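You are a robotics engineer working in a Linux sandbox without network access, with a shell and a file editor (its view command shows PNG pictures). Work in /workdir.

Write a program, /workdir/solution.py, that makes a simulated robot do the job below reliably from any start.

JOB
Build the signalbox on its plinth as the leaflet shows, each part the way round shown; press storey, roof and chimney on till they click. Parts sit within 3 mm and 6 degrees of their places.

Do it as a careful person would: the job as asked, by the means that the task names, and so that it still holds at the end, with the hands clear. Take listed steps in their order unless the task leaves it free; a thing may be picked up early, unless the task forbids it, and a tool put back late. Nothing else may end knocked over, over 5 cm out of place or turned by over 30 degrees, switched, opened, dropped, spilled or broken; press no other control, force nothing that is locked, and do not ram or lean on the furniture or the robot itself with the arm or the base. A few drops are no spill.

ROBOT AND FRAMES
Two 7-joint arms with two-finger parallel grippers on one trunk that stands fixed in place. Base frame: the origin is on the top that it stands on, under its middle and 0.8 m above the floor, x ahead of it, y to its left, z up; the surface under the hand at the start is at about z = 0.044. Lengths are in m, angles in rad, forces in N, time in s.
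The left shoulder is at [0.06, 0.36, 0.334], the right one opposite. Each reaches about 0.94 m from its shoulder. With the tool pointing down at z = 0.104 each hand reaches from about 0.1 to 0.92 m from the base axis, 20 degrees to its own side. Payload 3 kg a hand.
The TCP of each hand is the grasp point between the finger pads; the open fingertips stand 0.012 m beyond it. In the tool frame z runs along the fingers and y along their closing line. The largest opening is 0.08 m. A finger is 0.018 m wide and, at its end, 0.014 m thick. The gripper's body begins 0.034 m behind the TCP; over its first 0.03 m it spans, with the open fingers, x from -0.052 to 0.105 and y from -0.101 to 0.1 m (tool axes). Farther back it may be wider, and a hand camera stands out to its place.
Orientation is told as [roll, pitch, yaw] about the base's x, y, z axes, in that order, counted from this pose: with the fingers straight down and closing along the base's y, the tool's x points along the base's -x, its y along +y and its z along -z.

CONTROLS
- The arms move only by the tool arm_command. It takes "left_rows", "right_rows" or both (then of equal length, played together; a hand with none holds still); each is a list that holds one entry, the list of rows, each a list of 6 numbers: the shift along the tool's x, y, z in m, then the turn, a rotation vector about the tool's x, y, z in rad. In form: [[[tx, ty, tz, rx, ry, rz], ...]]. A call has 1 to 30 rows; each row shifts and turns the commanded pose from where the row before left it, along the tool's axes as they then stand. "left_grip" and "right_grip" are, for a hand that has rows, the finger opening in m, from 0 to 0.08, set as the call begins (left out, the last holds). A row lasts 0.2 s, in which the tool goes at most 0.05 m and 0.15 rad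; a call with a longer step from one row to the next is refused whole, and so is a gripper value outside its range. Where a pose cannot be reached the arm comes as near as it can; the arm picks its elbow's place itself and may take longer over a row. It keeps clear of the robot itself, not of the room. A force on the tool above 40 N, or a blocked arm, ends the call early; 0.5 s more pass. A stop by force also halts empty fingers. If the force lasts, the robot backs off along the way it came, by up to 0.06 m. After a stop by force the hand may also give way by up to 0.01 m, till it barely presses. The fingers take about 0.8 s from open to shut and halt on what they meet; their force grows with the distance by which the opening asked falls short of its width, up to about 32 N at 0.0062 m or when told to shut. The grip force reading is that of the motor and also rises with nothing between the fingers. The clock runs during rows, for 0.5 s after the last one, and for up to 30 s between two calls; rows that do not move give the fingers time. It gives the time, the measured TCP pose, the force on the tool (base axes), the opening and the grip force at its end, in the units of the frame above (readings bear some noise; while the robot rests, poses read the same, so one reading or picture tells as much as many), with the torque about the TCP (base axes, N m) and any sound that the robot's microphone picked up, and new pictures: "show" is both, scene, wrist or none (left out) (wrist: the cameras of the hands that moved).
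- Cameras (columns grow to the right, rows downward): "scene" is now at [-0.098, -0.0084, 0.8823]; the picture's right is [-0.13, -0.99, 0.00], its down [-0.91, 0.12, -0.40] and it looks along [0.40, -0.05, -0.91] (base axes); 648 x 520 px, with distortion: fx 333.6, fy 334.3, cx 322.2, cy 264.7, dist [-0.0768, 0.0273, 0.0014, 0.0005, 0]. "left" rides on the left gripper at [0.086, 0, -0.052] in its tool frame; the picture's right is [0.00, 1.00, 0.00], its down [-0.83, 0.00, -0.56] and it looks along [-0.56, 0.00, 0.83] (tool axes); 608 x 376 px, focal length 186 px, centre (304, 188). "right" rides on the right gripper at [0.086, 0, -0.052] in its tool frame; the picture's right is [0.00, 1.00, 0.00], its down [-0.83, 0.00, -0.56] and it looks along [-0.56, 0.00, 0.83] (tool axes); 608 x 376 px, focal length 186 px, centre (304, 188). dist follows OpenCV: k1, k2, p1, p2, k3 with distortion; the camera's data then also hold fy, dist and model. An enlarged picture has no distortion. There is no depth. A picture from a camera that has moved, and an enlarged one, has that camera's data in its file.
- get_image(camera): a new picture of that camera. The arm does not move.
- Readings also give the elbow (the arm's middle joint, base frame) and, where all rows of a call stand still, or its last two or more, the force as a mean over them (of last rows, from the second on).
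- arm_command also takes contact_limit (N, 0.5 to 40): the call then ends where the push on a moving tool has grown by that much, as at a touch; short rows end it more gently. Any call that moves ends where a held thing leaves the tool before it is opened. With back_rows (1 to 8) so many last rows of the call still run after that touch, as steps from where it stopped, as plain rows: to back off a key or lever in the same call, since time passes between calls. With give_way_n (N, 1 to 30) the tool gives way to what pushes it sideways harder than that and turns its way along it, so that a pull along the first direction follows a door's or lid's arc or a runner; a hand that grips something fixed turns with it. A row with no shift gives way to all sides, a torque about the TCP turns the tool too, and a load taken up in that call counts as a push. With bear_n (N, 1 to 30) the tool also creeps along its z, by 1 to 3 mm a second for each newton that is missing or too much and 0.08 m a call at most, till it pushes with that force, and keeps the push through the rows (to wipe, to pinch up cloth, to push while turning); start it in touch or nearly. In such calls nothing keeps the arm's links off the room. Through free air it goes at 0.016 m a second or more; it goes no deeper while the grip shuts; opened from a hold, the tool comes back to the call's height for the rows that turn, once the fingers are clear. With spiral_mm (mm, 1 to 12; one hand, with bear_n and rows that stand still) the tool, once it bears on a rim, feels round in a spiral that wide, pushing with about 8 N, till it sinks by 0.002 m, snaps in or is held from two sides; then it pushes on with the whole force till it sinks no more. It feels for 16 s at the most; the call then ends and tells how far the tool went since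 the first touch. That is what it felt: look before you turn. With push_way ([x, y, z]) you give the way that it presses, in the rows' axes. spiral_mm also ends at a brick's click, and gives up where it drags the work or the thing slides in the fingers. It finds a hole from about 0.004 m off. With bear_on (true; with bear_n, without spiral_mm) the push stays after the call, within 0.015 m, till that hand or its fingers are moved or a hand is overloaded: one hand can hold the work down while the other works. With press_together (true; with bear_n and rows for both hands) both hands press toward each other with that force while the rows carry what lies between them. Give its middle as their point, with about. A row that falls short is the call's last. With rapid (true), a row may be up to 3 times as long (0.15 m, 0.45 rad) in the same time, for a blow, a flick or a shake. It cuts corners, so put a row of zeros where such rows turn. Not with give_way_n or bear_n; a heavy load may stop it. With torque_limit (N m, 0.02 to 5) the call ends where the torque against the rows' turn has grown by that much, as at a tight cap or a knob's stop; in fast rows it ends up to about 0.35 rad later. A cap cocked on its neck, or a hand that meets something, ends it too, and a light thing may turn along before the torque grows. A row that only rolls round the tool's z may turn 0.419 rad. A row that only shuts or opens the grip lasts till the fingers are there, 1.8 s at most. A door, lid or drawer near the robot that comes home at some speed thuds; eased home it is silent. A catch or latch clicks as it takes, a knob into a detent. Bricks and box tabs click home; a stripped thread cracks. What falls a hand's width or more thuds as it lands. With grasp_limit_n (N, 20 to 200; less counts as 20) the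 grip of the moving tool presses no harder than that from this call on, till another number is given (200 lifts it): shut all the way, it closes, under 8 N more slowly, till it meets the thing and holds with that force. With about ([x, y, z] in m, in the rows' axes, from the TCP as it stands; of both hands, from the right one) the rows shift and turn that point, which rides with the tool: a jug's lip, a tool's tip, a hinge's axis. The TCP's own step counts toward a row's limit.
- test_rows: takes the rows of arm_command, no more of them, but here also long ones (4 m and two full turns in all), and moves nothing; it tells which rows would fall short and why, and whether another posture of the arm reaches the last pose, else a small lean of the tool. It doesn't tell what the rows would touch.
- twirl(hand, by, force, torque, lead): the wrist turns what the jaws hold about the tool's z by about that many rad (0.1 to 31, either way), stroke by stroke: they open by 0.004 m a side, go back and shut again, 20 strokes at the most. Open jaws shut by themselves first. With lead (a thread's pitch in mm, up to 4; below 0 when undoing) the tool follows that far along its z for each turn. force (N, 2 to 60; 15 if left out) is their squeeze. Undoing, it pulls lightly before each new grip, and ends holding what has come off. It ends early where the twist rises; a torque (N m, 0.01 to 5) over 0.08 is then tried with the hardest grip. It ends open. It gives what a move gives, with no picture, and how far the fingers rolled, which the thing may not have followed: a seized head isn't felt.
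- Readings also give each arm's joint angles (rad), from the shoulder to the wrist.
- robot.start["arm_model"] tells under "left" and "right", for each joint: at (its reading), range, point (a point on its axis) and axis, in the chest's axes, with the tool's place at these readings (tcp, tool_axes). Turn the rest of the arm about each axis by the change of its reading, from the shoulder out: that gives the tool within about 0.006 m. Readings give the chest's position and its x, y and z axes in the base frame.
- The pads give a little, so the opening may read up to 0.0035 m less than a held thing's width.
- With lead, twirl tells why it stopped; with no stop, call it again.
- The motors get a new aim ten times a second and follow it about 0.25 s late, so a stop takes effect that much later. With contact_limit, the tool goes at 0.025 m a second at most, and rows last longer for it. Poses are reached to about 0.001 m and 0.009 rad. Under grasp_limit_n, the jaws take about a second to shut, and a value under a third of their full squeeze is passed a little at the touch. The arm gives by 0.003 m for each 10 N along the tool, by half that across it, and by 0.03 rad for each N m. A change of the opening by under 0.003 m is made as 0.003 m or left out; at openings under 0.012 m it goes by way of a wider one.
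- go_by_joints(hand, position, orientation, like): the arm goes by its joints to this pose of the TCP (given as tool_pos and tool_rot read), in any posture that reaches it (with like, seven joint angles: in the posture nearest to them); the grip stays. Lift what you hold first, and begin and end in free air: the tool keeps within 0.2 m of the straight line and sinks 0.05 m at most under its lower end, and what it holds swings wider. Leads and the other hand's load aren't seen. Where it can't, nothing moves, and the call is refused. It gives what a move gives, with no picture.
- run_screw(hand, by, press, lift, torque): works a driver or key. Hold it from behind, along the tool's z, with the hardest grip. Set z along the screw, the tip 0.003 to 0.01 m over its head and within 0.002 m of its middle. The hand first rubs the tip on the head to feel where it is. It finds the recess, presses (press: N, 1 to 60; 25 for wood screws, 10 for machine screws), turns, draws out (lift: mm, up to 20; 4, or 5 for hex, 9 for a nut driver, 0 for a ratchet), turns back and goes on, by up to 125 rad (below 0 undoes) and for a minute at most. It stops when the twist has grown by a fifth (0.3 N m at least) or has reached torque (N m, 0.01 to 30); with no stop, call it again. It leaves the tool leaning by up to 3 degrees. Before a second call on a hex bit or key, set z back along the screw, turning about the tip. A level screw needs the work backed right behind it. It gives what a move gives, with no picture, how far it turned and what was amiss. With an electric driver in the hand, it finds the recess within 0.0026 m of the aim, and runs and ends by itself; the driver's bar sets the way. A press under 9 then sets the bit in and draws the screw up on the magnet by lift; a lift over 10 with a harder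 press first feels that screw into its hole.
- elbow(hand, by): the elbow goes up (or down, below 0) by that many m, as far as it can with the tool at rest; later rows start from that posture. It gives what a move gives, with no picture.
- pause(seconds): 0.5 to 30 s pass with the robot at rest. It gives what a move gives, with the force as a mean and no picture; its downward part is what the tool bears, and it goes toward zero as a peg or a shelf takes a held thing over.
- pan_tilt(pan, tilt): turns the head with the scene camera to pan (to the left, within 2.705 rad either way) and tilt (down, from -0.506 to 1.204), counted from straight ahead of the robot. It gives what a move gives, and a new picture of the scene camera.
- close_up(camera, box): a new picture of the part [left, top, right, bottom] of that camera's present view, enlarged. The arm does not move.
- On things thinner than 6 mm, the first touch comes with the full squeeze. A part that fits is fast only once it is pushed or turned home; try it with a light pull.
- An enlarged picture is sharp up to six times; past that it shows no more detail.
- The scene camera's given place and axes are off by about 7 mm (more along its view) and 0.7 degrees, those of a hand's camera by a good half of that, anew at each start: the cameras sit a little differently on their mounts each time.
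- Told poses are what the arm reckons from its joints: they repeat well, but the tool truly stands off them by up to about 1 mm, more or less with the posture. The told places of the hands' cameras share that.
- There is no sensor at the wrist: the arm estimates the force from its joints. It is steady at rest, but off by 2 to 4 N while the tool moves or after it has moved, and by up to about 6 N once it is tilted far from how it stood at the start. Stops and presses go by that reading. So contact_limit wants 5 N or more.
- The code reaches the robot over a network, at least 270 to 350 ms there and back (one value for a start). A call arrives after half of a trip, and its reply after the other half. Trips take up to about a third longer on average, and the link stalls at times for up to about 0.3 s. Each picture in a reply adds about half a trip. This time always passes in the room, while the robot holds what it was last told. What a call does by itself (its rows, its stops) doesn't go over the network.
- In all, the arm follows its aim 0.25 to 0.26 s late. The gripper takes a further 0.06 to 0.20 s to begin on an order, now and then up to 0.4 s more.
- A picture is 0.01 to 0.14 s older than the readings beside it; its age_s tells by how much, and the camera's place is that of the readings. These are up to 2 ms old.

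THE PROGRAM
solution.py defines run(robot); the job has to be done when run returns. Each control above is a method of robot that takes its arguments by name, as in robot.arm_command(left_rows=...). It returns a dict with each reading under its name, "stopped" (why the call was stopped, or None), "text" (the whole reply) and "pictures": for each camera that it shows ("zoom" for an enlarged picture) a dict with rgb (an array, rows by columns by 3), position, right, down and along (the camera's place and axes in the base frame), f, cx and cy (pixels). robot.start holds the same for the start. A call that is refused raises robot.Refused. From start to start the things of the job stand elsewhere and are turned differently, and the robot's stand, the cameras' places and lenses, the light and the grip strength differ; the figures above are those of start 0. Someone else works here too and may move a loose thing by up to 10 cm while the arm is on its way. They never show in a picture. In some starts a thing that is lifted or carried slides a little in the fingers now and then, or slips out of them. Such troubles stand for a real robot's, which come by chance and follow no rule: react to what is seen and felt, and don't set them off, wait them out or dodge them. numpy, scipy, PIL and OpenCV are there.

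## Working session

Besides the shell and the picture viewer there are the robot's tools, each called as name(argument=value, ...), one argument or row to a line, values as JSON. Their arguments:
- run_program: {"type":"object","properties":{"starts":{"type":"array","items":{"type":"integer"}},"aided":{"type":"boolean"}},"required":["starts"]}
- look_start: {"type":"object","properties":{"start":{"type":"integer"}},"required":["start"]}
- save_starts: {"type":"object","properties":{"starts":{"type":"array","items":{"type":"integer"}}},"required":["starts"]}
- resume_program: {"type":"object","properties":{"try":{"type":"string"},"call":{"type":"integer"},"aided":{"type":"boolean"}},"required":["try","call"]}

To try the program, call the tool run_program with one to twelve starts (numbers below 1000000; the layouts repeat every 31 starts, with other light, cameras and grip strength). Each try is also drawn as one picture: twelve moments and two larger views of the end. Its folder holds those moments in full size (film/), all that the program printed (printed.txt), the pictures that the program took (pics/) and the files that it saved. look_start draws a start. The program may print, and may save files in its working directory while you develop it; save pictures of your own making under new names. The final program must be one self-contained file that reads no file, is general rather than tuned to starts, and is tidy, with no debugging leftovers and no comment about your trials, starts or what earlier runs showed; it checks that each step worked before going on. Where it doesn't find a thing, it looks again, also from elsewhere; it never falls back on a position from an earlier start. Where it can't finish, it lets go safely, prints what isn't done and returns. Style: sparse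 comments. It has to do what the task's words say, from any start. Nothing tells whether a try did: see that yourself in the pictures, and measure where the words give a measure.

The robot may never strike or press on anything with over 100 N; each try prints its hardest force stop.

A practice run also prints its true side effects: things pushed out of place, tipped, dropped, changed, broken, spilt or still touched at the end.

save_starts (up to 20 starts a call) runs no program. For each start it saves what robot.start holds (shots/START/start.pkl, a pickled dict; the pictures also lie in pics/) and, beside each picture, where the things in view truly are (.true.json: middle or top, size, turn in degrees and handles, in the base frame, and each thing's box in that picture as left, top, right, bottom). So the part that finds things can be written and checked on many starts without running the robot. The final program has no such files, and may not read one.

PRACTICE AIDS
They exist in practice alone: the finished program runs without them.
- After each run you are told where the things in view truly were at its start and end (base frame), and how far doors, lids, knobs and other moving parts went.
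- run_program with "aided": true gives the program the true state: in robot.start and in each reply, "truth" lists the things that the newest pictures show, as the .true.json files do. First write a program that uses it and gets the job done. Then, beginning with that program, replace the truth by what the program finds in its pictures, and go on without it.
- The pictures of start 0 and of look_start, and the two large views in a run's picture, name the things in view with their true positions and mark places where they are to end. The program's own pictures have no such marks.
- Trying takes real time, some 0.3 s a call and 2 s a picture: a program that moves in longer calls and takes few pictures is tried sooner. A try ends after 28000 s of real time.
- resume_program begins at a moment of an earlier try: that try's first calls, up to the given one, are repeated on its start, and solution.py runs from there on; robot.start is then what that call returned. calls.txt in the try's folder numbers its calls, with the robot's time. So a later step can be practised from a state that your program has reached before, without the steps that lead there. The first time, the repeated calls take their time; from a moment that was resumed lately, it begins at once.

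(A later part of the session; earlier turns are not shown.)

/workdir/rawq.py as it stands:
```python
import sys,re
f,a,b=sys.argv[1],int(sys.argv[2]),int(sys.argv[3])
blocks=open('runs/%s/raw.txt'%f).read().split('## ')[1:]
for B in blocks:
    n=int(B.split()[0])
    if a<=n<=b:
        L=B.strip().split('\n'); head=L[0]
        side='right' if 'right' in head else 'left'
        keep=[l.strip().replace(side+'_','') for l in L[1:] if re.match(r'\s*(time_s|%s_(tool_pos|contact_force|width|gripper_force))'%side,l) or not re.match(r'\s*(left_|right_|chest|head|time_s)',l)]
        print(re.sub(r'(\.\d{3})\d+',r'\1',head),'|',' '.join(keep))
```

```bash
cd /workdir; grep -n "" runs/023_start103/notes.txt | awk -F: '$0 ~ /lever/ {f=1} f' | cut -c1-220 | tail -150 | head -170
```

```text
109:[231 486s p66]   at [0.33 0.02 0.23 0.04 0.13 0.16] [-1.1  0.4 -0.3]
110:[231 486s p66]   at [0.33 0.02 0.23 0.04 0.13 0.16] [-1.1  0.4 -0.3]
111:[232 488s p66]   at [ 0.73 -0.08  0.23  0.04  0.13  0.16] [-0.9 -0.1  5.6]
112:[235 492s p67] steady left 0.96 331 [ 0.32 -0.17 -0.29 -0.01 -0.01 -0.1 ]
113:[236 492s p68] steady right 0.0 0 [0. 0. 0. 0. 0. 0.]
114:[236 492s p68] misfit 0.86 887 [ 0.54  0.05  0.23  0.07 -0.08  0.11] [0.79 0.79 0.79 0.27]
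115:[236 492s p68] ===== heater
116:[244 514s p70] examine heater 0.85 [0.88 0.9 ] [0.4  0.42]
117:[244 514s p70] found heater [ 207.3 -260.3   13.9] [ -0.   -0.  170.7] off truth [ 0.3 -0.3 -0.3] [0.98 0.98]
118:[244 514s p70] grasp left 0.49 way 0 merit 0.55 onward 0.95 seat [-0.1  0.  22.2] [  0. -15. 180.]
119:[251 531s p71] before grasp 0.95 222 [ 0.28  0.45  0.94 -0.14  0.1  -0.  ]
120:[253 537s p71] gripped 12.0 12.8 [-0.9  1.4  0.1]
121:[255 539s p71] deliver seat 0.51 [-36.   11.   64.6] [  0.    0.  157.5]
122:[264 554s p72] steady left 0.85 542 [ 1.02 -0.1   0.12 -0.05 -0.07 -0.01]
123:[265 554s p73] steady right 0.87 728 [ 1.03 -0.34  0.32  0.1  -0.05 -0.  ]
124:[265 554s p73] gauge 0.87 289 [ 1.93 -0.6  -0.74  0.09 -0.66 -0.03] [0.86 0.53 0.53 0.67]
125:[266 557s p73] lower None
126:[267 557s p74] steady left 0.86 428 [ 1.2  -0.48  0.1  -0.06 -0.09 -0.03]
127:[268 557s p75] steady right 0.89 640 [ 1.06 -0.34  0.19  0.08 -0.07  0.01]
128:[268 557s p75] gauge 0.87 269 [-0.42  0.09  0.3   0.11 -0.61 -0.04] [0.85 0.56 0.66 0.81]
129:[270 562s p75]   at [-0.13 -0.3   0.37 -0.19  0.12  0.3 ] [0.7 0.6 1. ]
130:[271 564s p75]   at [ 0.07 -0.3   0.27 -0.19  0.12  0.19] [-0.6  0.2  6. ]
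131:[274 569s p76] steady left 0.88 590 [ 1.29 -0.34  0.02 -0.03 -0.09 -0.04]
132:[275 569s p77] steady right 0.92 637 [ 1.09 -0.54  0.37  0.1  -0.06 -0.04]
133:[275 569s p77] misfit 0.88 420 [-0.01 -0.32  0.34  0.17  0.25 -0.08] [0.86 0.86 0.87 0.62]
134:[275 569s p77] ===== lever frame
135:[281 582s p79] examine lever frame 0.76 [0.88 0.88] [0.27 0.38]
136:[281 582s p79] found lever frame [ 249.3 -106.3   14.4] [ -0.    0.  -46.5] off truth [ 0.3 -0.3 -0.4] [0.97 0.88]
137:[281 582s p79] grasp left 0.48 way 0 merit 0.66 onward 0.78 seat [20.6  0.  24.5] [ 0. 15.  0.]
138:[281 582s p79] grasp left 0.48 way 0 merit 0.66 onward 0.78 seat [20.6  0.  24.5] [  0. -15. 180.]
139:[281 582s p79] grasp right 0.48 way 0 merit 0.66 onward 0.78 seat [20.6  0.  24.5] [ 0. 15.  0.]
140:[285 592s p80] before grasp 0.9 436 [ 0.69  0.34  0.3  -0.02  0.15 -0.03]
141:[287 596s p80] gripped 11.0 12.0 [ 2.2 -0.5  0.7]
142:[289 598s p80] in arm_command ['[283.1 359.9 763.8] [-180.    16.8 -179.9]', '[235.1 -90.7  60. ] [179.7 -15.  -46.6]']
143:[289 598s p80] TROUBLE the lever frame shifted in the fingers
144:[290 598s p81] gauge 0.43 299 [-3.9  -0.68  3.09 -0.14 -0.5  -0.11] [0.49 0.35 0.4  0.33]
145:[290 598s p81] gauge 0.43 299 [-3.9  -0.68  3.09 -0.14 -0.5  -0.11] [0.49 0.35 0.4  0.33 0.34 0.47 0.47 0.42]
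146:[290 598s p81] deliver seat 0.53 [ 6.  -9.  64.8] [  0.   0. 180.]
147:[300 622s p81] stop None ['left hand out of reach, approached as far as the arm can: row 5 (row 5: the arm would meet the other arm; short by 0.016 m and 0.0 rad)']
148:[302 631s p81] stop None ['left hand out of reach, approached as far as the arm can: row 3 (row 3: the arm would meet the other arm; short by 0.008 m and 0.0 rad)']
149:[305 637s p81] stop None ['left hand out of reach, approached as far as the arm can: row 2 (row 2: the arm would meet the other arm; short by 0.003 m and 0.035 rad)']
150:[308 644s p82] steady right 0.87 417 [ 1.4  -1.67 -0.07  0.03 -0.02 -0.1 ]
151:[309 644s p83] steady left 0.85 608 [ 0.82 -0.6  -0.15 -0.07  0.04 -0.11]
152:[309 644s p83] gauge 0.44 700 [-27.02  -0.18   9.79   0.12 -47.47   0.04] [0.27 0.33 0.29 0.27]
153:[309 644s p83] gauge 0.47 604 [-33.52  -0.44  17.04  -0.06 -18.27  -0.05] [0.27 0.33 0.29 0.27 0.21 0.34 0.32 0.34]
154:[310 649s p83] stop hand): the force on the tool changed by as much as was asked 
155:[310 649s p83] lower stopped in row 9 (right hand): the force on the tool changed by as much as was asked; the commanded pose now lies on the row's line, as far along as the tool got
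156:[311 649s p84] steady right 0.89 390 [ 1.38 -1.4   0.16  0.04 -0.01 -0.03]
157:[312 649s p85] steady left 0.86 526 [ 0.75 -0.64 -0.08 -0.05  0.04 -0.1 ]
158:[312 649s p85] gauge 0.39 690 [-2.45  0.38  0.46  0.03 -1.97 -0.07] [0.34 0.29 0.28 0.31]
159:[312 649s p85] gauge 0.39 690 [-2.45  0.38  0.46  0.03 -1.97 -0.07] [0.34 0.29 0.28 0.31 0.28 0.32 0.33 0.33]
160:[313 653s p85] stop sed its limit at 42 N (the readings are from after the stop) 
161:[314 655s p85] stop hand): the force on the tool changed by as much as was asked 
162:[314 655s p85]   at [ 0.06  1.47 33.19  0.05  0.01 -0.09] [2.5 0.3 4.8]
163:[315 672s p85] stop None ['the right tool went since the first touch: [-0.0035, -0.0001, 0.0001]']
164:[315 672s p85]   at [-3.44  1.37 33.59  0.05 -0.38 -0.9 ] [ 3.3 -1.3  5.4]
165:[316 674s p85] stop sed its limit at 42 N (the readings are from after the stop) 
166:[321 686s p86] steady right 0.86 384 [ 0.88 -1.39  0.05  0.03 -0.03 -0.16]
167:[322 686s p87] steady left 0.73 309 [ 0.6  -0.62 -0.08  0.04  0.04 -0.09]
168:[322 686s p87] gauge 0.46 700 [13.71  0.23 -9.9   0.14 15.7   0.06] [0.3  0.29 0.4  0.37]
169:[322 686s p87] gauge 0.5 733 [ 15.93   0.3  -12.95   0.05  13.7    0.08] [0.3  0.29 0.4  0.37 0.25 0.42 0.43 0.43]
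170:[323 689s p87] stop hand): the force on the tool changed by as much as was asked 
171:[323 689s p87] lower stopped in row 2 (right hand): the force on the tool changed by as much as was asked; the commanded pose now lies on the row's line, as far along as the tool got
172:[324 689s p88] steady right 0.87 381 [ 0.85 -1.37  0.02  0.04  0.   -0.15]
173:[325 689s p89] steady left 0.73 310 [ 0.52 -0.51 -0.08  0.03  0.04 -0.1 ]
174:[325 689s p89] gauge 0.45 665 [ 9.71  0.36 -7.49  0.11 15.02 -0.03] [0.28 0.38 0.23 0.38]
175:[325 689s p89] gauge 0.47 790 [17.38  0.33 -9.54  0.17 11.06  0.04] [0.28 0.38 0.23 0.38 0.23 0.3  0.32 0.39]
176:[326 693s p89] stop sed its limit at 44 N (the readings are from after the stop) 
177:[327 695s p89] stop hand): the force on the tool changed by as much as was asked 
178:[327 695s p89]   at [-1.06  3.92 33.23  0.17 -0.28  0.04] [ 3.4 -0.3  6.1]
179:[328 712s p89] stop None ['the right tool went since the first touch: [-0.0031, -0.0005, 0.0002]']
180:[328 712s p89]   at [-4.46  3.62 33.43  0.46 -0.5  -0.64] [ 3.5 -1.6  8.2]
181:[329 714s p89] stop sed its limit at 48 N (the readings are from after the stop) 
182:[330 716s p89] stop None ['left hand out of reach, approached as far as the arm can: row 3 (row 3: the arm would meet the other arm; short by 0.005 m and 0.017 rad)']
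183:[333 721s p90] steady right 0.87 388 [-0.14 -1.38 -0.09  0.    0.   -0.07]
184:[334 721s p91] steady left 0.74 325 [-0.08 -0.67 -0.28  0.03  0.02 -0.05]
185:[334 721s p91] gauge 0.46 728 [ 16.5    0.39 -10.46   0.16  16.1   -0.03] [0.3  0.4  0.39 0.38]
186:[334 721s p91] gauge 0.43 789 [ 19.     0.63 -13.04   0.11   8.9   -0.05] [0.3  0.4  0.39 0.38 0.24 0.29 0.4  0.4 ]
187:[335 725s p91] stop hand): the force on the tool changed by as much as was asked 
188:[335 725s p91] lower stopped in row 3 (right hand): the force on the tool changed by as much as was asked; the commanded pose now lies on the row's line, as far along as the tool got
189:[336 725s p92] steady right 0.89 392 [-0.13 -1.37 -0.07 -0.    0.   -0.08]
190:[337 725s p93] steady left 0.76 325 [-0.04 -0.7  -0.38  0.04  0.   -0.07]
191:[337 725s p93] gauge 0.5 685 [11.8   0.09 -8.77  0.18 16.97  0.06] [0.3  0.38 0.39 0.4 ]
192:[337 725s p93] gauge 0.5 820 [ 20.14   0.13 -10.18   0.24  11.06   0.01] [0.3  0.38 0.39 0.4  0.25 0.3  0.43 0.39]
193:[339 728s p94] steady right 0.9 395 [-0.2  -1.47 -0.01 -0.   -0.01 -0.07]
194:[340 728s p95] steady left 0.78 356 [-0.21 -0.77  0.14  0.03 -0.03 -0.06]
195:[340 728s p95] gauge 0.45 1207 [19.46 -0.11 -5.75  0.21 21.44  0.12] [0.27 0.32 0.35 0.36]
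196:[340 728s p95] gauge 0.45 1207 [19.46 -0.11 -5.75  0.21 21.44  0.12] [0.27 0.32 0.35 0.36 0.24 0.34 0.35 0.27]
197:[341 733s p95] stop sed its limit at 43 N (the readings are from after the stop) 
198:[342 734s p95] stop hand): the force on the tool changed by as much as was asked 
199:[342 734s p95]   at [-1.16  5.77 33.03  0.33 -0.11  0.16] [1.8 0.3 7.8]
200:[343 751s p95] stop None ['the right tool went since the first touch: [-0.0028, 0.0001, 0.0001]']
201:[343 751s p95]   at [-3.76  5.77 33.13  0.33 -0.45 -0.61] [ 3.7 -1.3 10.2]
202:[344 753s p95] stop sed its limit at 49 N (the readings are from after the stop) 
203:[344 753s p95] TROUBLE the lever frame does not go into its place
204:[345 753s p96] gauge 0.42 306 [-2.43 -0.48  1.66  0.12 -2.14 -0.02] [0.42 0.33 0.32 0.31]
205:[345 753s p96] gauge 0.55 71 [18.77  0.24 -4.79  0.21 62.7  -0.07] [0.42 0.33 0.32 0.31 0.27 0.31 0.4  0.42]
206:[345 753s p96] deliver seat 0.21 [ 6.  -9.  64.8] [0. 0. 0.]
207:[350 765s p96] in go_by_joints ['[283.2 359.8 764.2] [179.9  16.6 179.9]', '[366.9 126.3 180.3] [-179.9    4.4  -29.9]']
208:[350 765s p96] TROUBLE the lever frame slipped out of the fingers
209:[365 797s p99] search lever frame [[0.35 0.07 0.06]
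210: [0.38 0.07 0.06]
211: [0.5  0.24 0.05]
212: [0.4  0.07 0.05]
213: [0.49 0.06 0.04]
214: [0.51 0.22 0.04]] [0.23 0.23 0.22 0.22 0.21 0.21] [371.1  68.8  53.5] [  9.8 -78.8  -7.5]
215:[370 811s p101] examine lever frame 0.27 [0.49 0.41] [0.08 0.01]
216:[430 944s p121] search lever frame [[ 0.3   0.17  0.03]
217: [ 0.3   0.19  0.04]
218: [ 0.48 -0.49  0.03]
219: [ 0.5   0.25  0.04]
220: [ 0.41  0.15  0.04]] [0.36 0.2  0.19 0.19 0.17] [305.  170.2  14. ] [-0.8 -1.4 98.4]
221:[438 969s p123] examine lever frame 0.69 [0.92 0.87] [0.32 0.17]
222:[438 969s p123] found lever frame [305.1 169.   14.1] [ -0.   -0.1 -80.6] off truth [ 1.1  1.  -0.7] [0.99 0.99]
223:[438 969s p123] grasp right 0.0 way 1 merit 0.13 onward 0.27 stage [20.2  0.  28.6] [ 0. 30.  0.]
224:[445 995s p124] before grasp 0.9 526 [-0.08 -0.96  1.32  0.12 -0.18 -0.2 ]
225:[446 997s p124] stop hand): the force on the tool changed by as much as was asked 
226:[447 998s p124] TROUBLE the fingers met something on the way to the lever frame
227:[456 1016s p126] examine lever frame 0.77 [0.93 0.92] [0.33 0.28]
228:[456 1016s p126] found lever frame [305.1 168.5  14. ] [ -0.   -0.  -80.1] off truth [ 1.1  0.5 -0.8] [0.97 0.97]
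229:[456 1016s p126] grasp left 0.0 way 1 merit 0.13 onward 0.35 stage [20.2  0.  28.6] [ 0. 30.  0.]
230:[466 1040s p127] before grasp 0.49 524 [ 0.53  1.88 -2.41 -0.26 -0.83  0.04]
231:[466 1040s p127] TROUBLE the lever frame is no longer where it was
232:[473 1053s p129] examine lever frame 0.78 [0.94 0.96] [0.33 0.29]
233:[473 1053s p129] found lever frame [307.2 163.   14.1] [  0.   -0.1 -80. ] off truth [ 1.2  1.  -0.7] [0.98 0.98]
234:[473 1053s p129] TROUBLE the lever frame lies where no hand can take it
235:[477 1071s p131] examine lever frame 0.74 [0.91 0.94] [0.24 0.32]
236:[477 1071s p131] found lever frame [307.  163.2  14.1] [-0.1 -0.1 99.9] off truth [ 1.   1.2 -0.7] [0.97 0.97]
237:[477 1071s p131] TROUBLE the lever frame lies where no hand can take it
238:[482 1090s p133] examine lever frame 0.78 [0.92 0.96] [0.32 0.3 ]
239:[482 1090s p133] found lever frame [307.2 163.2  14.1] [  0.   -0.1 -80. ] off truth [ 1.1  1.3 -0.8] [0.98 0.98]
240:[482 1090s p133] TROUBLE the lever frame lies where no hand can take it
241:[487 1109s p135] examine lever frame 0.72 [0.92 0.92] [0.25 0.27]
242:[487 1109s p135] found lever frame [307.2 163.4  14.1] [  0.1   0.1 -80.1] off truth [ 1.2  1.4 -0.7] [0.96 0.94]
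243:[487 1109s p135] TROUBLE the lever frame lies where no hand can take it
244:[492 1129s p137] examine lever frame 0.74 [0.9  0.94] [0.24 0.32]
245:[492 1129s p137] found lever frame [307.1 163.3  14.2] [-0.1 -0.1 99.9] off truth [ 1.1  1.3 -0.7] [0.99 0.99]
246:[492 1129s p137] TROUBLE the lever frame lies where no hand can take it
247:[497 1148s p139] examine lever frame 0.78 [0.9  0.96] [0.32 0.3 ]
248:[497 1148s p139] found lever frame [307.2 163.4  13.8] [ -0.    0.1 -80. ] off truth [ 1.2  1.4 -1. ] [0.94 0.97]
249:[497 1148s p139] TROUBLE the lever frame lies where no hand can take it
250:[502 1166s p141] examine lever frame 0.72 [0.93 0.92] [0.25 0.27]
251:[502 1166s p141] found lever frame [307.1 163.5  14.1] [  0.1   0.2 -80. ] off truth [ 1.1  1.5 -0.7] [0.98 0.97]
252:[502 1166s p141] TROUBLE the lever frame lies where no hand can take it
253:[508 1188s p143] examine lever frame 0.75 [0.92 0.95] [0.24 0.32]
254:[508 1188s p143] found lever frame [307.1 163.2  14.3] [ -0.1  -0.  100. ] off truth [ 1.1  1.2 -0.6] [0.99 0.99]
255:[508 1188s p143] TROUBLE the lever frame lies where no hand can take it
256:[513 1208s p145] examine lever frame 0.79 [0.92 0.96] [0.33 0.3 ]
257:[513 1208s p145] found lever frame [307.  163.3  14.1] [  0.  -0. -80.] off truth [ 1.   1.3 -0.7] [0.99 0.99]
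258:[513 1208s p145] TROUBLE the lever frame lies where no hand can take it
```

```bash
cd /workdir; python3 rawq.py runs/023_start103 286 291 2>&1 | cut -c1-260 | head -40; ls runs/023_start103 runs/023_start103/pics | head -30; cat dev.py | head -60
```

```text
Traceback (most recent call last):
  File "/workdir/rawq.py", line 3, in <module>
    blocks=open('runs/%s/raw.txt'%f).read().split('## ')[1:]
           ~~~~^^^^^^^^^^^^^^^^^^^^^
FileNotFoundError: [Errno 2] No such file or directory: 'runs/runs/023_start103/raw.txt'
runs/023_start103:
calls.txt
film
film.png
log.pkl
moves.pkl
notes.txt
pics
printed.txt
raw.txt
solution.py

runs/023_start103/pics:
000_left.json
000_left.png
000_right.json
000_right.png
000_scene.json
000_scene.png
006_zoom.json
006_zoom.png
009_zoom.json
009_zoom.png
011_zoom.json
011_zoom.png
014_zoom.json
014_zoom.png
017_zoom.json
017_zoom.png
020_zoom.json
import pickle,sys,os
exec(open('/workdir/src/a_geom.py').read())
np.set_printoptions(precision=3,suppress=True,linewidth=160)
def load(run): return pickle.load(open(f'/workdir/runs/{run}/log.pkl','rb'))
class V:
    def __init__(s,l):
        p=l['pic'];s.l=l;s.hand=l['cam'];s.rgb=p['rgb'];s.f=p['f'];s.c=np.array([p['cx'],p['cy']])-HALF
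        C=np.eye(4);C[:3,:3]=Rotation.from_matrix(np.c_[p['right'],p['down'],p['along']]).as_matrix();C[:3,3]=p['position'];s.told=C
        s.img=cv2.GaussianBlur(np.sqrt(s.rgb.astype(np.float32)/255+0.01),(0,0),0.8);s.fix=np.eye(4)
    @property
    def T(s): return s.told@s.fix
    def proj(s,P):
        q=apply(inv(s.T),P);return q[:,:2]/q[:,2:]*s.f+s.c
    def ray(s,uv): return s.T[:3,:3]@np.r_[(np.array(uv)-s.c)/s.f,1]
HALF=0.5
def visible(sh,T,v): return sh.edges_seen(apply(inv(T),v.T[:3,3]))
def draw(v,items,scale=2,crop=True,gain=1.4,margin=25):
    im=cv2.resize(np.clip(255*(v.rgb[...,::-1]/255.)**(1/gain),0,255).astype(np.uint8),None,fx=scale,fy=scale,interpolation=cv2.INTER_CUBIC)
    allp=[]
    for sh,T in items:
        ok=visible(sh,T,v);uv=(v.proj(apply(T,sh.points[ok]))+0.5)*scale-0.5;allp.append(uv)
        for u in uv:
            if abs(u).max()<1e4: cv2.circle(im,(int(u[0]*16),int(u[1]*16)),14,(255,255,0),-1,cv2.LINE_AA,4)
    if crop:
        a=np.vstack(allp);lo=np.clip(a.min(0)-margin,0,None).astype(int);hi=(a.max(0)+margin).astype(int)
        im=im[lo[1]:hi[1],lo[0]:hi[0]]
    return im
def tile(ims,out,W=1800):
    rows=[[]];w=0
    for i in ims:
        if i.size==0: continue
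        if w+i.shape[1]>W and rows[-1]: rows.append([]);w=0
        rows[-1].append(i);w+=i.shape[1]
    Wm=max(sum(i.shape[1] for i in r) for r in rows)
    M=np.zeros((sum(max(i.shape[0] for i in r) for r in rows),Wm,3),np.uint8);y=0
    for r in rows:
        x=0
        for i in r: M[y:y+i.shape[0],x:x+i.shape[1]]=i;x+=i.shape[1]
        y+=max(i.shape[0] for i in r)
    cv2.imwrite(out,M)
def match(v,P,D,R):
    u=v.proj(P);t=unit(v.proj(P+D*1e-4)-u);n=np.c_[-t[:,1],t[:,0]]
    s=np.arange(-R-2,R+2.01,1.0)
    g=u[:,None,None]+s[None,:,None,None]*n[:,None,None]+np.array([-3,-1.5,0,1.5,3])[None,None,:,None]*t[:,None,None]
    g=g.reshape(len(P),-1,2).astype(np.float32)
    pr=cv2.remap(v.img,g[...,0],g[...,1],cv2.INTER_LINEAR,borderMode=cv2.BORDER_REPLICATE).reshape(len(P),len(s),5,3).mean(2)
    e=np.linalg.norm(pr[:,2:]-pr[:,:-2],axis=2);s=s[1:-1]
    pk=(e[:,1:-1]>=e[:,:-2])&(e[:,1:-1]>e[:,2:])
    sc=np.where(pk,np.minimum(e[:,1:-1],0.12)*np.exp(-0.5*(s[1:-1]/(0.55*R))**2),0)
    k=sc.argmax(1)+1;i=np.arange(len(P))
    a,b,c=e[i,k-1],e[i,k],e[i,k+1]
    off=s[k]+np.clip(0.5*(a-c)/np.minimum(a-2*b+c,-1e-9),-.5,.5)
    w=np.clip((b-0.012)/0.04,0,1)*(sc.max(1)>0)*(u>3).all(1)*(u<np.array(v.rgb.shape[1::-1])-4).all(1)
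    return u+off[:,None]*n,n,w
def bundle(make,par,free,T,views,Rs,calib=(),jitter=0,verbose=True,prior=1.0):
    """make(par)->pieces. Fits pose, free params, camera fixes, optional per-view jitter."""
    par=dict(par);hands=list(calib)
    for R in Rs:
        pcs=make(par);sh=Shape(pcs,2.0)
        # derivative of edge points wrt params through the corners of their pieces
```

```bash
cd /workdir; cat src/e_parts.py src/g_grasp.py
```

```text
# ---------------------------------------------------------------- the kit (mm; x toward the stairs, y to the back)

def plinth_pieces():
    post = [block((49, 58), (23, 32), (0, 60), CREAM), block((46, 49), (28.4, 32), (0, 59.4), CREAM),
            block((46, 49.6), (20, 23.6), (0, 59.4), CREAM), block((54.4, 58), (20, 23), (0, 59.4), CREAM)]
    return ([block((-73, 97), (-48, 48), (-10, 0), CREAM)] + mirrored(post)
            + rim((59.6, 87.7), (-41, 31.2), (0, 4.5), 2.75, CREAM))


def panel(xs, zs, layer, colour):
    return block(xs, (-2 - 0.02 * layer, 2 + 0.02 * layer), zs, colour)


def wall_pieces(half):
    return [block((-half, half), (-2, 2), (0, 59.9), BRICK), block((-half, half), (-2, 2), (59.9, 60), CREAM)]


def window_pieces():
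    window = [panel((12.4, 31.6), (18.5, 43.5), 1, CREAM), panel((10.7, 33.3), (43.5, 47), 1, CREAM)]
    window += [panel(xs, zs, 2, BLACK) for xs in ((14.2, 21.2), (22.8, 29.8)) for zs in ((20, 31), (32.7, 43.3))]
    return wall_pieces(48.5) + mirrored(window, sy=(1,))


def door_pieces():
    return wall_pieces(22.5) + [panel((-10.8, 10.8), (1, 49.7), 1, CREAM), panel((-12.3, 12.3), (49.7, 53), 1, CREAM),
                                panel((-9.3, 9.3), (1, 49.7), 2, GREEN)]


def floor_pieces():
    angles = np.arange(17) * np.pi / 8
    ring = [(np.array([(-36 + r * np.cos(a), 11 + r * np.sin(a), z) for r in (7.3, 9.7) for a in pair for z in (9, 14)]), STEEL)
            for pair in zip(angles, angles[1:])]
    return ([block((-58, 58), (-32, 32), (5.1, 9), GREEN), block((-54.1, 54.1), (-26, 26), (8, 9.02), WOOD),
             block((-45.6, 45.6), (-23, 23), (0, 5.1), PLAIN)] + ring
            + mirrored([block((45.7, 52.6), (18.65, 25.5), (9, 13), GREEN)]) + rim((-25, 37), (-18, 0), (9, 17.9), 2.5, BLACK))


def heater_pieces():
    return ([rod(0, 0, 6.4, (0, 22), BLACK), rod(0, 0, (6.4, 5), (22, 24.5), BLACK), rod(0, 0, 2, (24.5, 43.5), BLACK)]
            + [rod(0, 0, 6.55, (z - 0.5, z + 0.5), BUSY) for z in (6.5, 14.5, 21.5)])


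def lever_pieces():
    pieces = [block((-28, 28), (-6, 6), (0, 18), BLACK)]
    for x in (-22.5, -13.5, -4.5, 4.5, 13.5, 22.5):
        pieces += [block((x - 1.7, x + 1.7), (-5.1, 5.1), (17, 18.3), BUSY), rod(x, 0, 1.1, (32.3, 38.3), STEEL),
                   block((x - 1, x + 1), (-1.3, 1.3), (18.3, 32.3), BUSY)]
    return pieces


def storey_pieces():
    def band(zs, colour):
        return rim((-56, 56), (-29, 29), zs, 3, colour)

    pieces = band((0, 21), CREAM) + band((21, 24), GREEN) + band((51, 56), GREEN)
    pieces += mirrored([block((51, 56), (26, 29), (24, 51), CREAM), block((53, 56), (24, 26), (24, 51), CREAM)])
    pieces += mirrored([block((x - 1, x + 1), (26, 29), (24, 51), CREAM) for x in (-36, -18, 0, 18, 36)], sx=(1,))
    pieces += mirrored([block((53, 56), (-1, 1), (24, 51), CREAM)], sy=(1,))
    return pieces + [block((55.5, 56.2), (2, 23), (0, 37.5), GREEN)]


def roof_pieces():
    def gable(half, lift, colour):
        profile = ((-35.6, 5), (35.6, 5), (35.6, 5.4 + lift), (-35.6, 5.4 + lift), (0, 22.4 + lift))
        return np.array([(x, y, z) for x in (-half, half) for y, z in profile]), colour

    return [gable(62.9, 1, SLATE), gable(63, 0, PLAIN), block((-52, 52), (-25, 25), (0, 5), PLAIN)] + rim((-39, -21), (-9, 9), (18, 34), 4.3, STEEL)


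def chimney_pieces():
    tip = np.array([(x * r, y * r, z) for x in (1, -1) for y in (1, -1) for r, z in ((2.9, 0), (4, 1.3), (4, 9))])
    return ([(tip, BRICK), block((-7, 7), (-7, 7), (9, 26.8), BRICK), block((-8, 8), (-8, 8), (26.8, 29.4), CREAM),
             rod(0, 0, (3.9, 3.1), (29.4, 38.7), BRICK), rod(0, 0, 3.7, (38.7, 39.7), BRICK)])


def stairs_pieces():
    pieces = [block((-11, 11), (-33, 33), (0, 6.5), GREEN)]
    for k in range(8):
        y, z = -27.7 + 5.19 * k, 13.6 + 7.2 * k
        back = 33 if k == 7 else y + 5.19
        pieces += [block((-11, 11), (y, back), (6.5, z - 0.8), GREEN), block((-11, 11), (y - 0.6, back), (z - 0.8, z), WOOD)]
    return pieces


STAIRS_SLIDE = 0.028
UPRIGHT = [np.eye(4)]
TOPPLED = [rot_x(np.pi / 2), rot_x(-np.pi / 2), rot_y(np.pi / 2), rot_y(-np.pi / 2), rot_x(np.pi)]
LEANING = [pose(turn=np.arccos(up[2]) * unit(np.cross(up, UP))) for up in sphere(60)]


class Part:
    """A part of the kit. Each face pair is: closing axis, its span, the spans of the other two axes, and a merit."""

    def __init__(self, name, pieces, colour, turns, body, faces=(), seat=(0, 0, 0), yaw=0, depth=0, base='plinth', top=(0, 0, 0),
                 topples=()):
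        self.name, self.colour, self.turns, self.faces, self.base = name, colour, turns, faces, base
        self.shape = Shape(pieces, 1.5 if np.ptp(np.vstack([v for v, _ in pieces]), axis=0).max() < 70 else 2.5)
        self.body = np.array([solid(*spans) for spans in body])
        self.seat, self.depth = shift(*np.multiply(seat, MM)) @ rot_z(yaw * DEG), depth * MM
        self.top, self.topples = np.multiply(top, MM), list(topples)
        self.set_down, self.pose, self.last_seen, self.misses, self.setbacks = self.seat, None, None, [], []
        self.grasps, self.seat_value, self.best, self.stages, self.patience = None, None, 0, None, 0.6
        self.clicks, self.clicked, self.fitted, self.dropped = name in ('storey', 'roof', 'chimney'), False, False, False

    def at(self, T):
        twin = copy.copy(self)
        twin.pose = T
        return twin

    def forget(self):
        self.pose, self.last_seen = None, self.middle()

    def trust(self, kind, T):
        """Less for a kind of target that has failed with the present hold, and least for the very same."""
        return np.prod([0.3 if np.abs(T - failed).max() < 0.3 else 0.7 for failed_kind, failed in self.setbacks if failed_kind == kind])

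    def boxes(self):
        return carried(self.pose, self.body)

    def copies(self, T):
        """The poses in which the part looks the same as at T."""
        return T @ np.array([rot_z(k * 2 * np.pi / self.turns) for k in range(self.turns)])

    def middle(self):
        return apply(self.pose, self.shape.centre)

    def outline(self, T=None):
        return apply(self.pose if T is None else T, self.shape.corners)


def plinth_part():
    posts = [((46 * x, 58 * x), (20 * y, 32 * y), (0, 60)) for x in (1, -1) for y in (1, -1)]
    return Part('plinth', plinth_pieces(), CREAM, 1, posts + [((-73, 97), (-48, 48), (-10, 0)), ((59.6, 87.7), (-41, 31.2), (0, 4.5))])


def wall_part(name, pieces, half, seat, yaw):
    spans = ((-half, half), (-2, 2), (0, 60))
    return Part(name, pieces, BRICK, 2, [spans], [(1, spans, 1), (0, spans, 0.6), (2, spans, 0.3)], seat, yaw, 60, top=(0, 0, 60))


def kit_parts():
    slab, slot = ((-58, 58), (-32, 32), (5, 9)), ((-25, 37), (-18, 0), (9, 18))
    drum, frame = ((-6.4, 6.4), (-6.4, 6.4), (0, 22)), ((-28, 28), (-6, 6), (0, 18))
    storey, socket = ((-56, 56), (-29, 29), (0, 56)), ((-39, -21), (-9, 9), (20, 34))
    eaves, stack = ((-63, 63), (-35.6, 35.6), (5, 7)), ((-7.5, 7.5), (-7.5, 7.5), (9, 29.4))
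    flue, landing = ((-3.5, 3.5), (-3.5, 3.5), (0, 39.7)), ((-11, 11), (8.6, 33), (0, 64))
    risers = [((-11, 11), (-28.3 + 5.19 * k, 33), (6.4 + 7.2 * k, 13.6 + 7.2 * k)) for k in (0, 4, 6)]
    steps = [((-11, 11), (y, 33), (0, z)) for y, z in ((-33, 6.5), (-28.3, 20.8), (-17.9, 35.2), (-7.5, 49.6), (2.8, 64))]
    slopes = [((-63, 63), (-y, y), (5, z)) for y, z in ((27, 14.7), (18, 19.1), (9, 23.4))]
    parts = [
        wall_part('long blind wall', wall_pieces(48.5), 48.5, (0, 26, 0), 0),
        wall_part('short blind wall', wall_pieces(22.5), 22.5, (52, 0, 0), 90),
        wall_part('window wall', window_pieces(), 48.5, (0, -26, 0), 0),
        wall_part('door wall', door_pieces(), 22.5, (-52, 0, 0), 90),
        Part('floor', floor_pieces(), GREEN, 1, [slab, slot, ((-45.6, 45.6), (-23, 23), (0, 5)), ((-46, -26), (1, 21), (9, 14))],
             [(1, slot, 1), (1, slab, 1), (0, slot, 0.8)], (0, 0, 55), depth=5, top=(6, -9, 18)),
        Part('heater', heater_pieces(), BLACK, 16, [drum, ((-2, 2), (-2, 2), (22, 43.5))], [(1, ((-1, 1),) + drum[1:], 1)],
             (-36, 11, 64.6), depth=5, base='floor', top=(0, 0, 43.5)),
        Part('lever frame', lever_pieces(), BLACK, 2, [frame, ((-24, 24), (-1.3, 1.3), (18, 38.3))], [(1, frame, 1), (0, frame, 0.5), (0, frame[:2] + ((11, 18),), 0.7)],
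             (6, -9, 64.8), depth=9, base='floor', top=(0, 0, 38.3), topples=TOPPLED[:1]),
        Part('storey', storey_pieces(), GREEN, 1, [storey], [(1, storey, 1)], (0, 0, 64), depth=4, base='floor', top=(0, 0, 56)),
        Part('roof', roof_pieces(), SLATE, 1, [eaves, socket, ((-63, 63), (-35.6, 35.6), (5, 10.4)), ((-52, 52), (-25, 25), (0, 5))] + slopes,
             [(1, socket, 1), (1, eaves, 0.7), (0, socket, 0.7)], (0, 0, 115.7), depth=4.5, base='storey', top=(0, 0, 23.4)),
        Part('chimney', chimney_pieces(), BRICK, 4, [stack, flue], [(1, stack, 1), (2, flue, 0.7)],
             (-30, 0, 140.6), depth=9, base='roof', top=(0, 0, 39.7), topples=TOPPLED[:1]),
        Part('stairs', stairs_pieces(), GREEN, 1, steps, [(0, ((-11, 11), (-33, 33), (0, 64)), 1), (2, landing, 0.8)] + [(1, riser, 0.7) for riser in risers], (73.65, -4.9, 0), depth=4.5, top=(0, 20, 64), topples=TOPPLED[2:4]),
    ]
    parts[-1].set_down = parts[-1].seat @ shift(y=0.033 - STAIRS_SLIDE) @ rot_x(-np.arctan(0.0045 / (0.0664 - STAIRS_SLIDE))) @ shift(y=-0.033)
    return parts


# ---------------------------------------------------------------- grasps

PICK_PLAY, SEAT_PLAY = 0.01, 0.006
SKEWS = [(a * DEG, 0, 0) for a in (-15, 15, -30, 30)] + [(0, 0, a * DEG) for a in (-15, 15, -30, 30, -45, 45)]

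Grasps = collections.namedtuple('Grasps', 'tool width merit family')


def pad_patches(flat):
    """Places of a finger pad on a face whose points are given in the tool's x and z: TCP, the points touched, depth."""
    low, high = flat[:, 0].min(), flat[:, 0].max()
    middle, spread = (low + high) / 2, (high - low) / 2
    for x in middle + np.linspace(-1, 1, 7 if spread > 0.012 else 5) * max(spread - 0.005, 0.006):
        band = flat[np.abs(flat[:, 0] - x) < 0.009]
        for depth in np.array([2.5, 4, 5.5, 7, 9, 11.5, 14, 18, 24, 32]) * MM:
            tip = band[:, 1].min() + depth
            patch = band[np.abs(band[:, 1] - tip + 0.01) < 0.01]
            if len(patch) > 5:
                yield np.array([x, tip - 0.012]), patch, depth


def grasps_of(part):
    """Tool poses in the part's frame. Those of one family differ only in place."""
    found, family = [], itertools.count()
    for axis, spans, merit in part.faces:
        spans = np.array(spans) * MM
        ticks = [[span.mean()] if k == axis else np.arange(span[0] + MM / 2, span[1], MM) for k, span in enumerate(spans)]
        face = np.stack(np.meshgrid(*ticks), -1).reshape(-1, 3)
        face = face[point_distance(face, part.body).min(1) < 0]
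        width, upright = np.ptp(spans[axis]), pose()
        upright[:3, :3] = np.roll(np.eye(3), axis - 1, axis=0)
        for angle in np.add.outer([0, 90, 180, 270], [-6, 0, 6, 15, 30, 45, 60, 75]).ravel() * DEG:
            turn, kin = upright @ rot_y(angle), (next(family), next(family))
            local = face @ turn[:3, :3]
            for tcp, patch, depth in pad_patches(local[:, ::2]):
                centre = patch.mean(0)
                lever = np.linalg.norm(centre - (part.shape.centre @ turn[:3, :3])[::2])
                value = (merit * min(1, np.sqrt(patch.var(0).sum()) / 0.006) * min(1, depth / 0.009) ** 0.5
                         / (1 + (lever / 0.05) ** 2) / (1 + ((centre[0] - tcp[0]) / 0.008) ** 2))
                tool = turn @ shift(tcp[0], local[0, 1], tcp[1])
                found += [(tool, width, value, kin[0]), (tool @ np.diag([-1, -1, 1, 1]), width, value, kin[1])]
    grasps = Grasps(*map(np.array, zip(*found)))
    free = (hand_room(grasps.tool, grasps.width + 0.001, part.body, False) > 0) & (hand_room(grasps.tool, None, part.body) > 0.004) & (grasps.merit > 0.1)
    free &= grasps.width < 0.074
    return Grasps(*(field[free] for field in grasps))


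def hand_room(tools, openings, boxes, palm=True):
    """The gap between the boxes and the hand at each tool pose; without openings, the fingers are left out."""
    room = np.full(len(tools), 0.012)
    if not len(tools):
        return room
    middle = tools[:, :3, 3].mean(0)
    boxes = boxes[point_distance(middle[None], boxes)[0] < 0.2 + np.linalg.norm(tools[:, :3, 3] - middle, axis=1).max()]
    for opening in [None] if openings is None else np.unique(openings):
        hand = np.vstack([PALM if palm else NOTHING, NOTHING if opening is None else finger_boxes(opening)])
        which = np.flatnonzero(openings == opening) if opening is not None else np.arange(len(tools))
        for batch in np.array_split(which, 1 + len(which) // 500):
            room[batch] = separation(carried(tools[batch], hand), boxes, 0.012)
    return room


def skewed(part, grasps, skew):
    """The grasps with the hand turned askew and opened wider, so that the part comes round as the fingers shut."""
    tools = grasps.tool @ shift(z=0.005) @ pose(turn=skew) @ shift(z=-0.005)
    angle = np.linalg.norm(skew)
    widths = np.round(grasps.width / np.cos(angle) + 0.018 * np.tan(angle), 3)
    free = (widths < 0.075) & (hand_room(tools, opened(widths, PICK_PLAY), part.body) > 0.0015)
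    return Grasps(tools, widths, grasps.merit * free / (1 + grasps.width / 0.02 * angle / 0.3), grasps.family)


def opened(width, play):
    return np.clip(width + play, 0.013, 0.08) * (width > 0)


def side_by_side(tool, width, tools, widths):
    """How well a hand at each of the tool poses can come and go while another at the tool pose holds the same part."""
    backs = standing_at(np.outer((0, -0.02, -0.05), UP))
    boxes = carried(tool @ backs, hand_boxes(opened(width, PICK_PLAY))).reshape(-1, 15)
    value = np.clip(10 * np.linalg.norm((tools - tool)[:, :3] @ (0, 0, -0.22, 1), axis=1) - 1.8, 0, 1)
    for back in backs:
        k = np.flatnonzero(value)
        value[k] = np.clip((hand_room(tools[k] @ back, opened(widths[k], PICK_PLAY), boxes) - 0.003) / 0.007, 0, value[k])
    return value


def pushes(tools, opening=0.0):
    """Ways to push with the fingertips, given as their poses in the part's frame."""
    tools = np.array([tool @ shift(z=-0.012) @ rot_z(flip) for tool in tools for flip in (0, np.pi)])
    return Grasps(tools, np.full(len(tools), opening), np.ones(len(tools)), np.arange(len(tools)))


def squared(hold, grasp):
    """A part's pose in the hand, once the pads have turned and centred it as the grasp has it."""
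    stray = hold @ grasp
    return shift(stray[0, 3], 0, stray[2, 3]) @ rot_y(turn_of(stray)[1]) @ inv(grasp)


SLIPS = np.array([shift(x * MM, 0, z * MM) @ rot_y(a * DEG) for x in range(-10, 11, 2) for z in range(-6, 17, 2)
                  for a in (-45, -38, -31, -25, -20, -15, -11, -7, -3, 0, 3, 7, 11, 15, 20, 25, 31, 38, 45)])
WIDE_SLIPS = np.array([shift(x * MM, 0, z * MM) @ rot_y(a * DEG) for x in range(-24, 25, 3) for z in range(-9, 31, 3) for a in range(-120, 121, 6)])
```

```bash
cd /workdir; python3 rawq.py 023_start103 286 291 2>&1 | cut -c1-260 | head -30; ls runs/023_start103/pics | grep png | tr '\n' ' ' | cut -c600-1400; cat mont.py
```

```text
286 arm_command {'right_rows': 10, 'contact_limit': 9}  | time_s: 595.2 tool_pos: [0.2361, -0.0909, 0.0399] contact_force: [0.8, 0.0, 1.1] width: 0.0226 gripper_force: 0.1 right joints allow a turn about the tool's z of: [2.269, -3.316]
287 arm_command {'right_rows': 1, 'right_grip': 0.0}  | time_s: 596.5 tool_pos: [0.236, -0.091, 0.04] contact_force: [2.2, -0.5, 0.7] width: 0.011 gripper_force: 37.6 right joints allow a turn about the tool's z of: [2.269, -3.316]
288 arm_command {'right_rows': 3}  | time_s: 598.0 tool_pos: [0.2355, -0.0908, 0.0517] contact_force: [1.2, 0.6, -0.9] width: 0.011 gripper_force: 37.3 right joints allow a turn about the tool's z of: [2.443, -3.316]
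291 go_by_joints {'hand': 'right', 'position': [0.221, -0.088, 0.076]}  | time_s: 602.0 tool_pos: [0.2217, -0.0883, 0.0771] contact_force: [2.9, 0.2, -0.5] width: 0.0009 gripper_force: 36.8
 174_zoom.png 176_zoom.png 177_zoom.png 185_zoom.png 186_zoom.png 194_zoom.png 196_zoom.png 203_zoom.png 213_zoom.png 214_zoom.png 221_zoom.png 222_zoom.png 224_zoom.png 225_zoom.png 233_zoom.png 234_zoom.png 240_zoom.png 242_zoom.png 249_zoom.png 265_zoom.png 266_zoom.png 269_zoom.png 270_zoom.png 276_zoom.png 277_zoom.png 284_zoom.png 286_zoom.png 293_zoom.png 307_zoom.png 308_zoom.png 310_zoom.png 311_zoom.png 318_zoom.png 319_zoom.png 323_zoom.png 325_zoom.png 329_zoom.png 335_zoom.png 362_zoom.png 363_zoom.png 365_zoom.png 366_zoom.png 381_zoom.png 382_zoom.png 384_zoom.png 385_zoom.png 400_zoom.png 401_zoom.png 403_zoom.png 404_zoom.png 406_zoom.png 407_zoom.png 413_zoom.png 423_zoom.png 425_zoom.png 434_zoom.png 436_zoom.png 439_zoom.png 441_zoom.png 443_zoom.png 445_zoom.png 447_zoo
import sys,cv2,numpy as np
def mont(files,out,cols=2,scale=1.0):
    ims=[cv2.imread(f) for f in files]
    h=max(i.shape[0] for i in ims); w=max(i.shape[1] for i in ims)
    rows=(len(ims)+cols-1)//cols
    M=np.zeros((rows*h,cols*w,3),np.uint8)
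    for k,i in enumerate(ims):
        r,c=divmod(k,cols); M[r*h:r*h+i.shape[0],c*w:c*w+i.shape[1]]=i
        cv2.putText(M,'/'.join(files[k].split('/')[-3:]).replace('/pics',''),(c*w+4,r*h+14),0,0.45,(0,255,255),1)
    if scale!=1: M=cv2.resize(M,None,fx=scale,fy=scale,interpolation=cv2.INTER_AREA if scale<1 else cv2.INTER_CUBIC)
    cv2.imwrite(out,M)
if __name__=='__main__':
    mont(sys.argv[4:],sys.argv[1],int(sys.argv[2]),float(sys.argv[3]))
```

```bash
cd /workdir; P=runs/023_start103/pics; python3 mont.py v/a.png 3 0.8 $P/286_zoom.png $P/293_zoom.png $P/307_zoom.png $P/308_zoom.png $P/318_zoom.png $P/319_zoom.png; grep -n "" runs/023_start103/calls.txt | sed -n 283,300p | cut -c1-150
```

```text
283:283 590.2 s go_by_joints
284:284 591.7 s go_by_joints
285:285 592.1 s close_up
286:286 595.2 s arm_command
287:287 596.5 s arm_command
288:288 598.0 s arm_command
289:289 599.0 s arm_command
290:290 599.4 s close_up
291:291 602.0 s go_by_joints
292:292 605.2 s arm_command
293:293 606.7 s go_by_joints
294:294 609.4 s go_by_joints
295:295 612.9 s go_by_joints
296:296 614.5 s go_by_joints
297:297 616.0 s go_by_joints
298:298 617.6 s go_by_joints
299:299 619.2 s go_by_joints
300:300 621.8 s arm_command
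```

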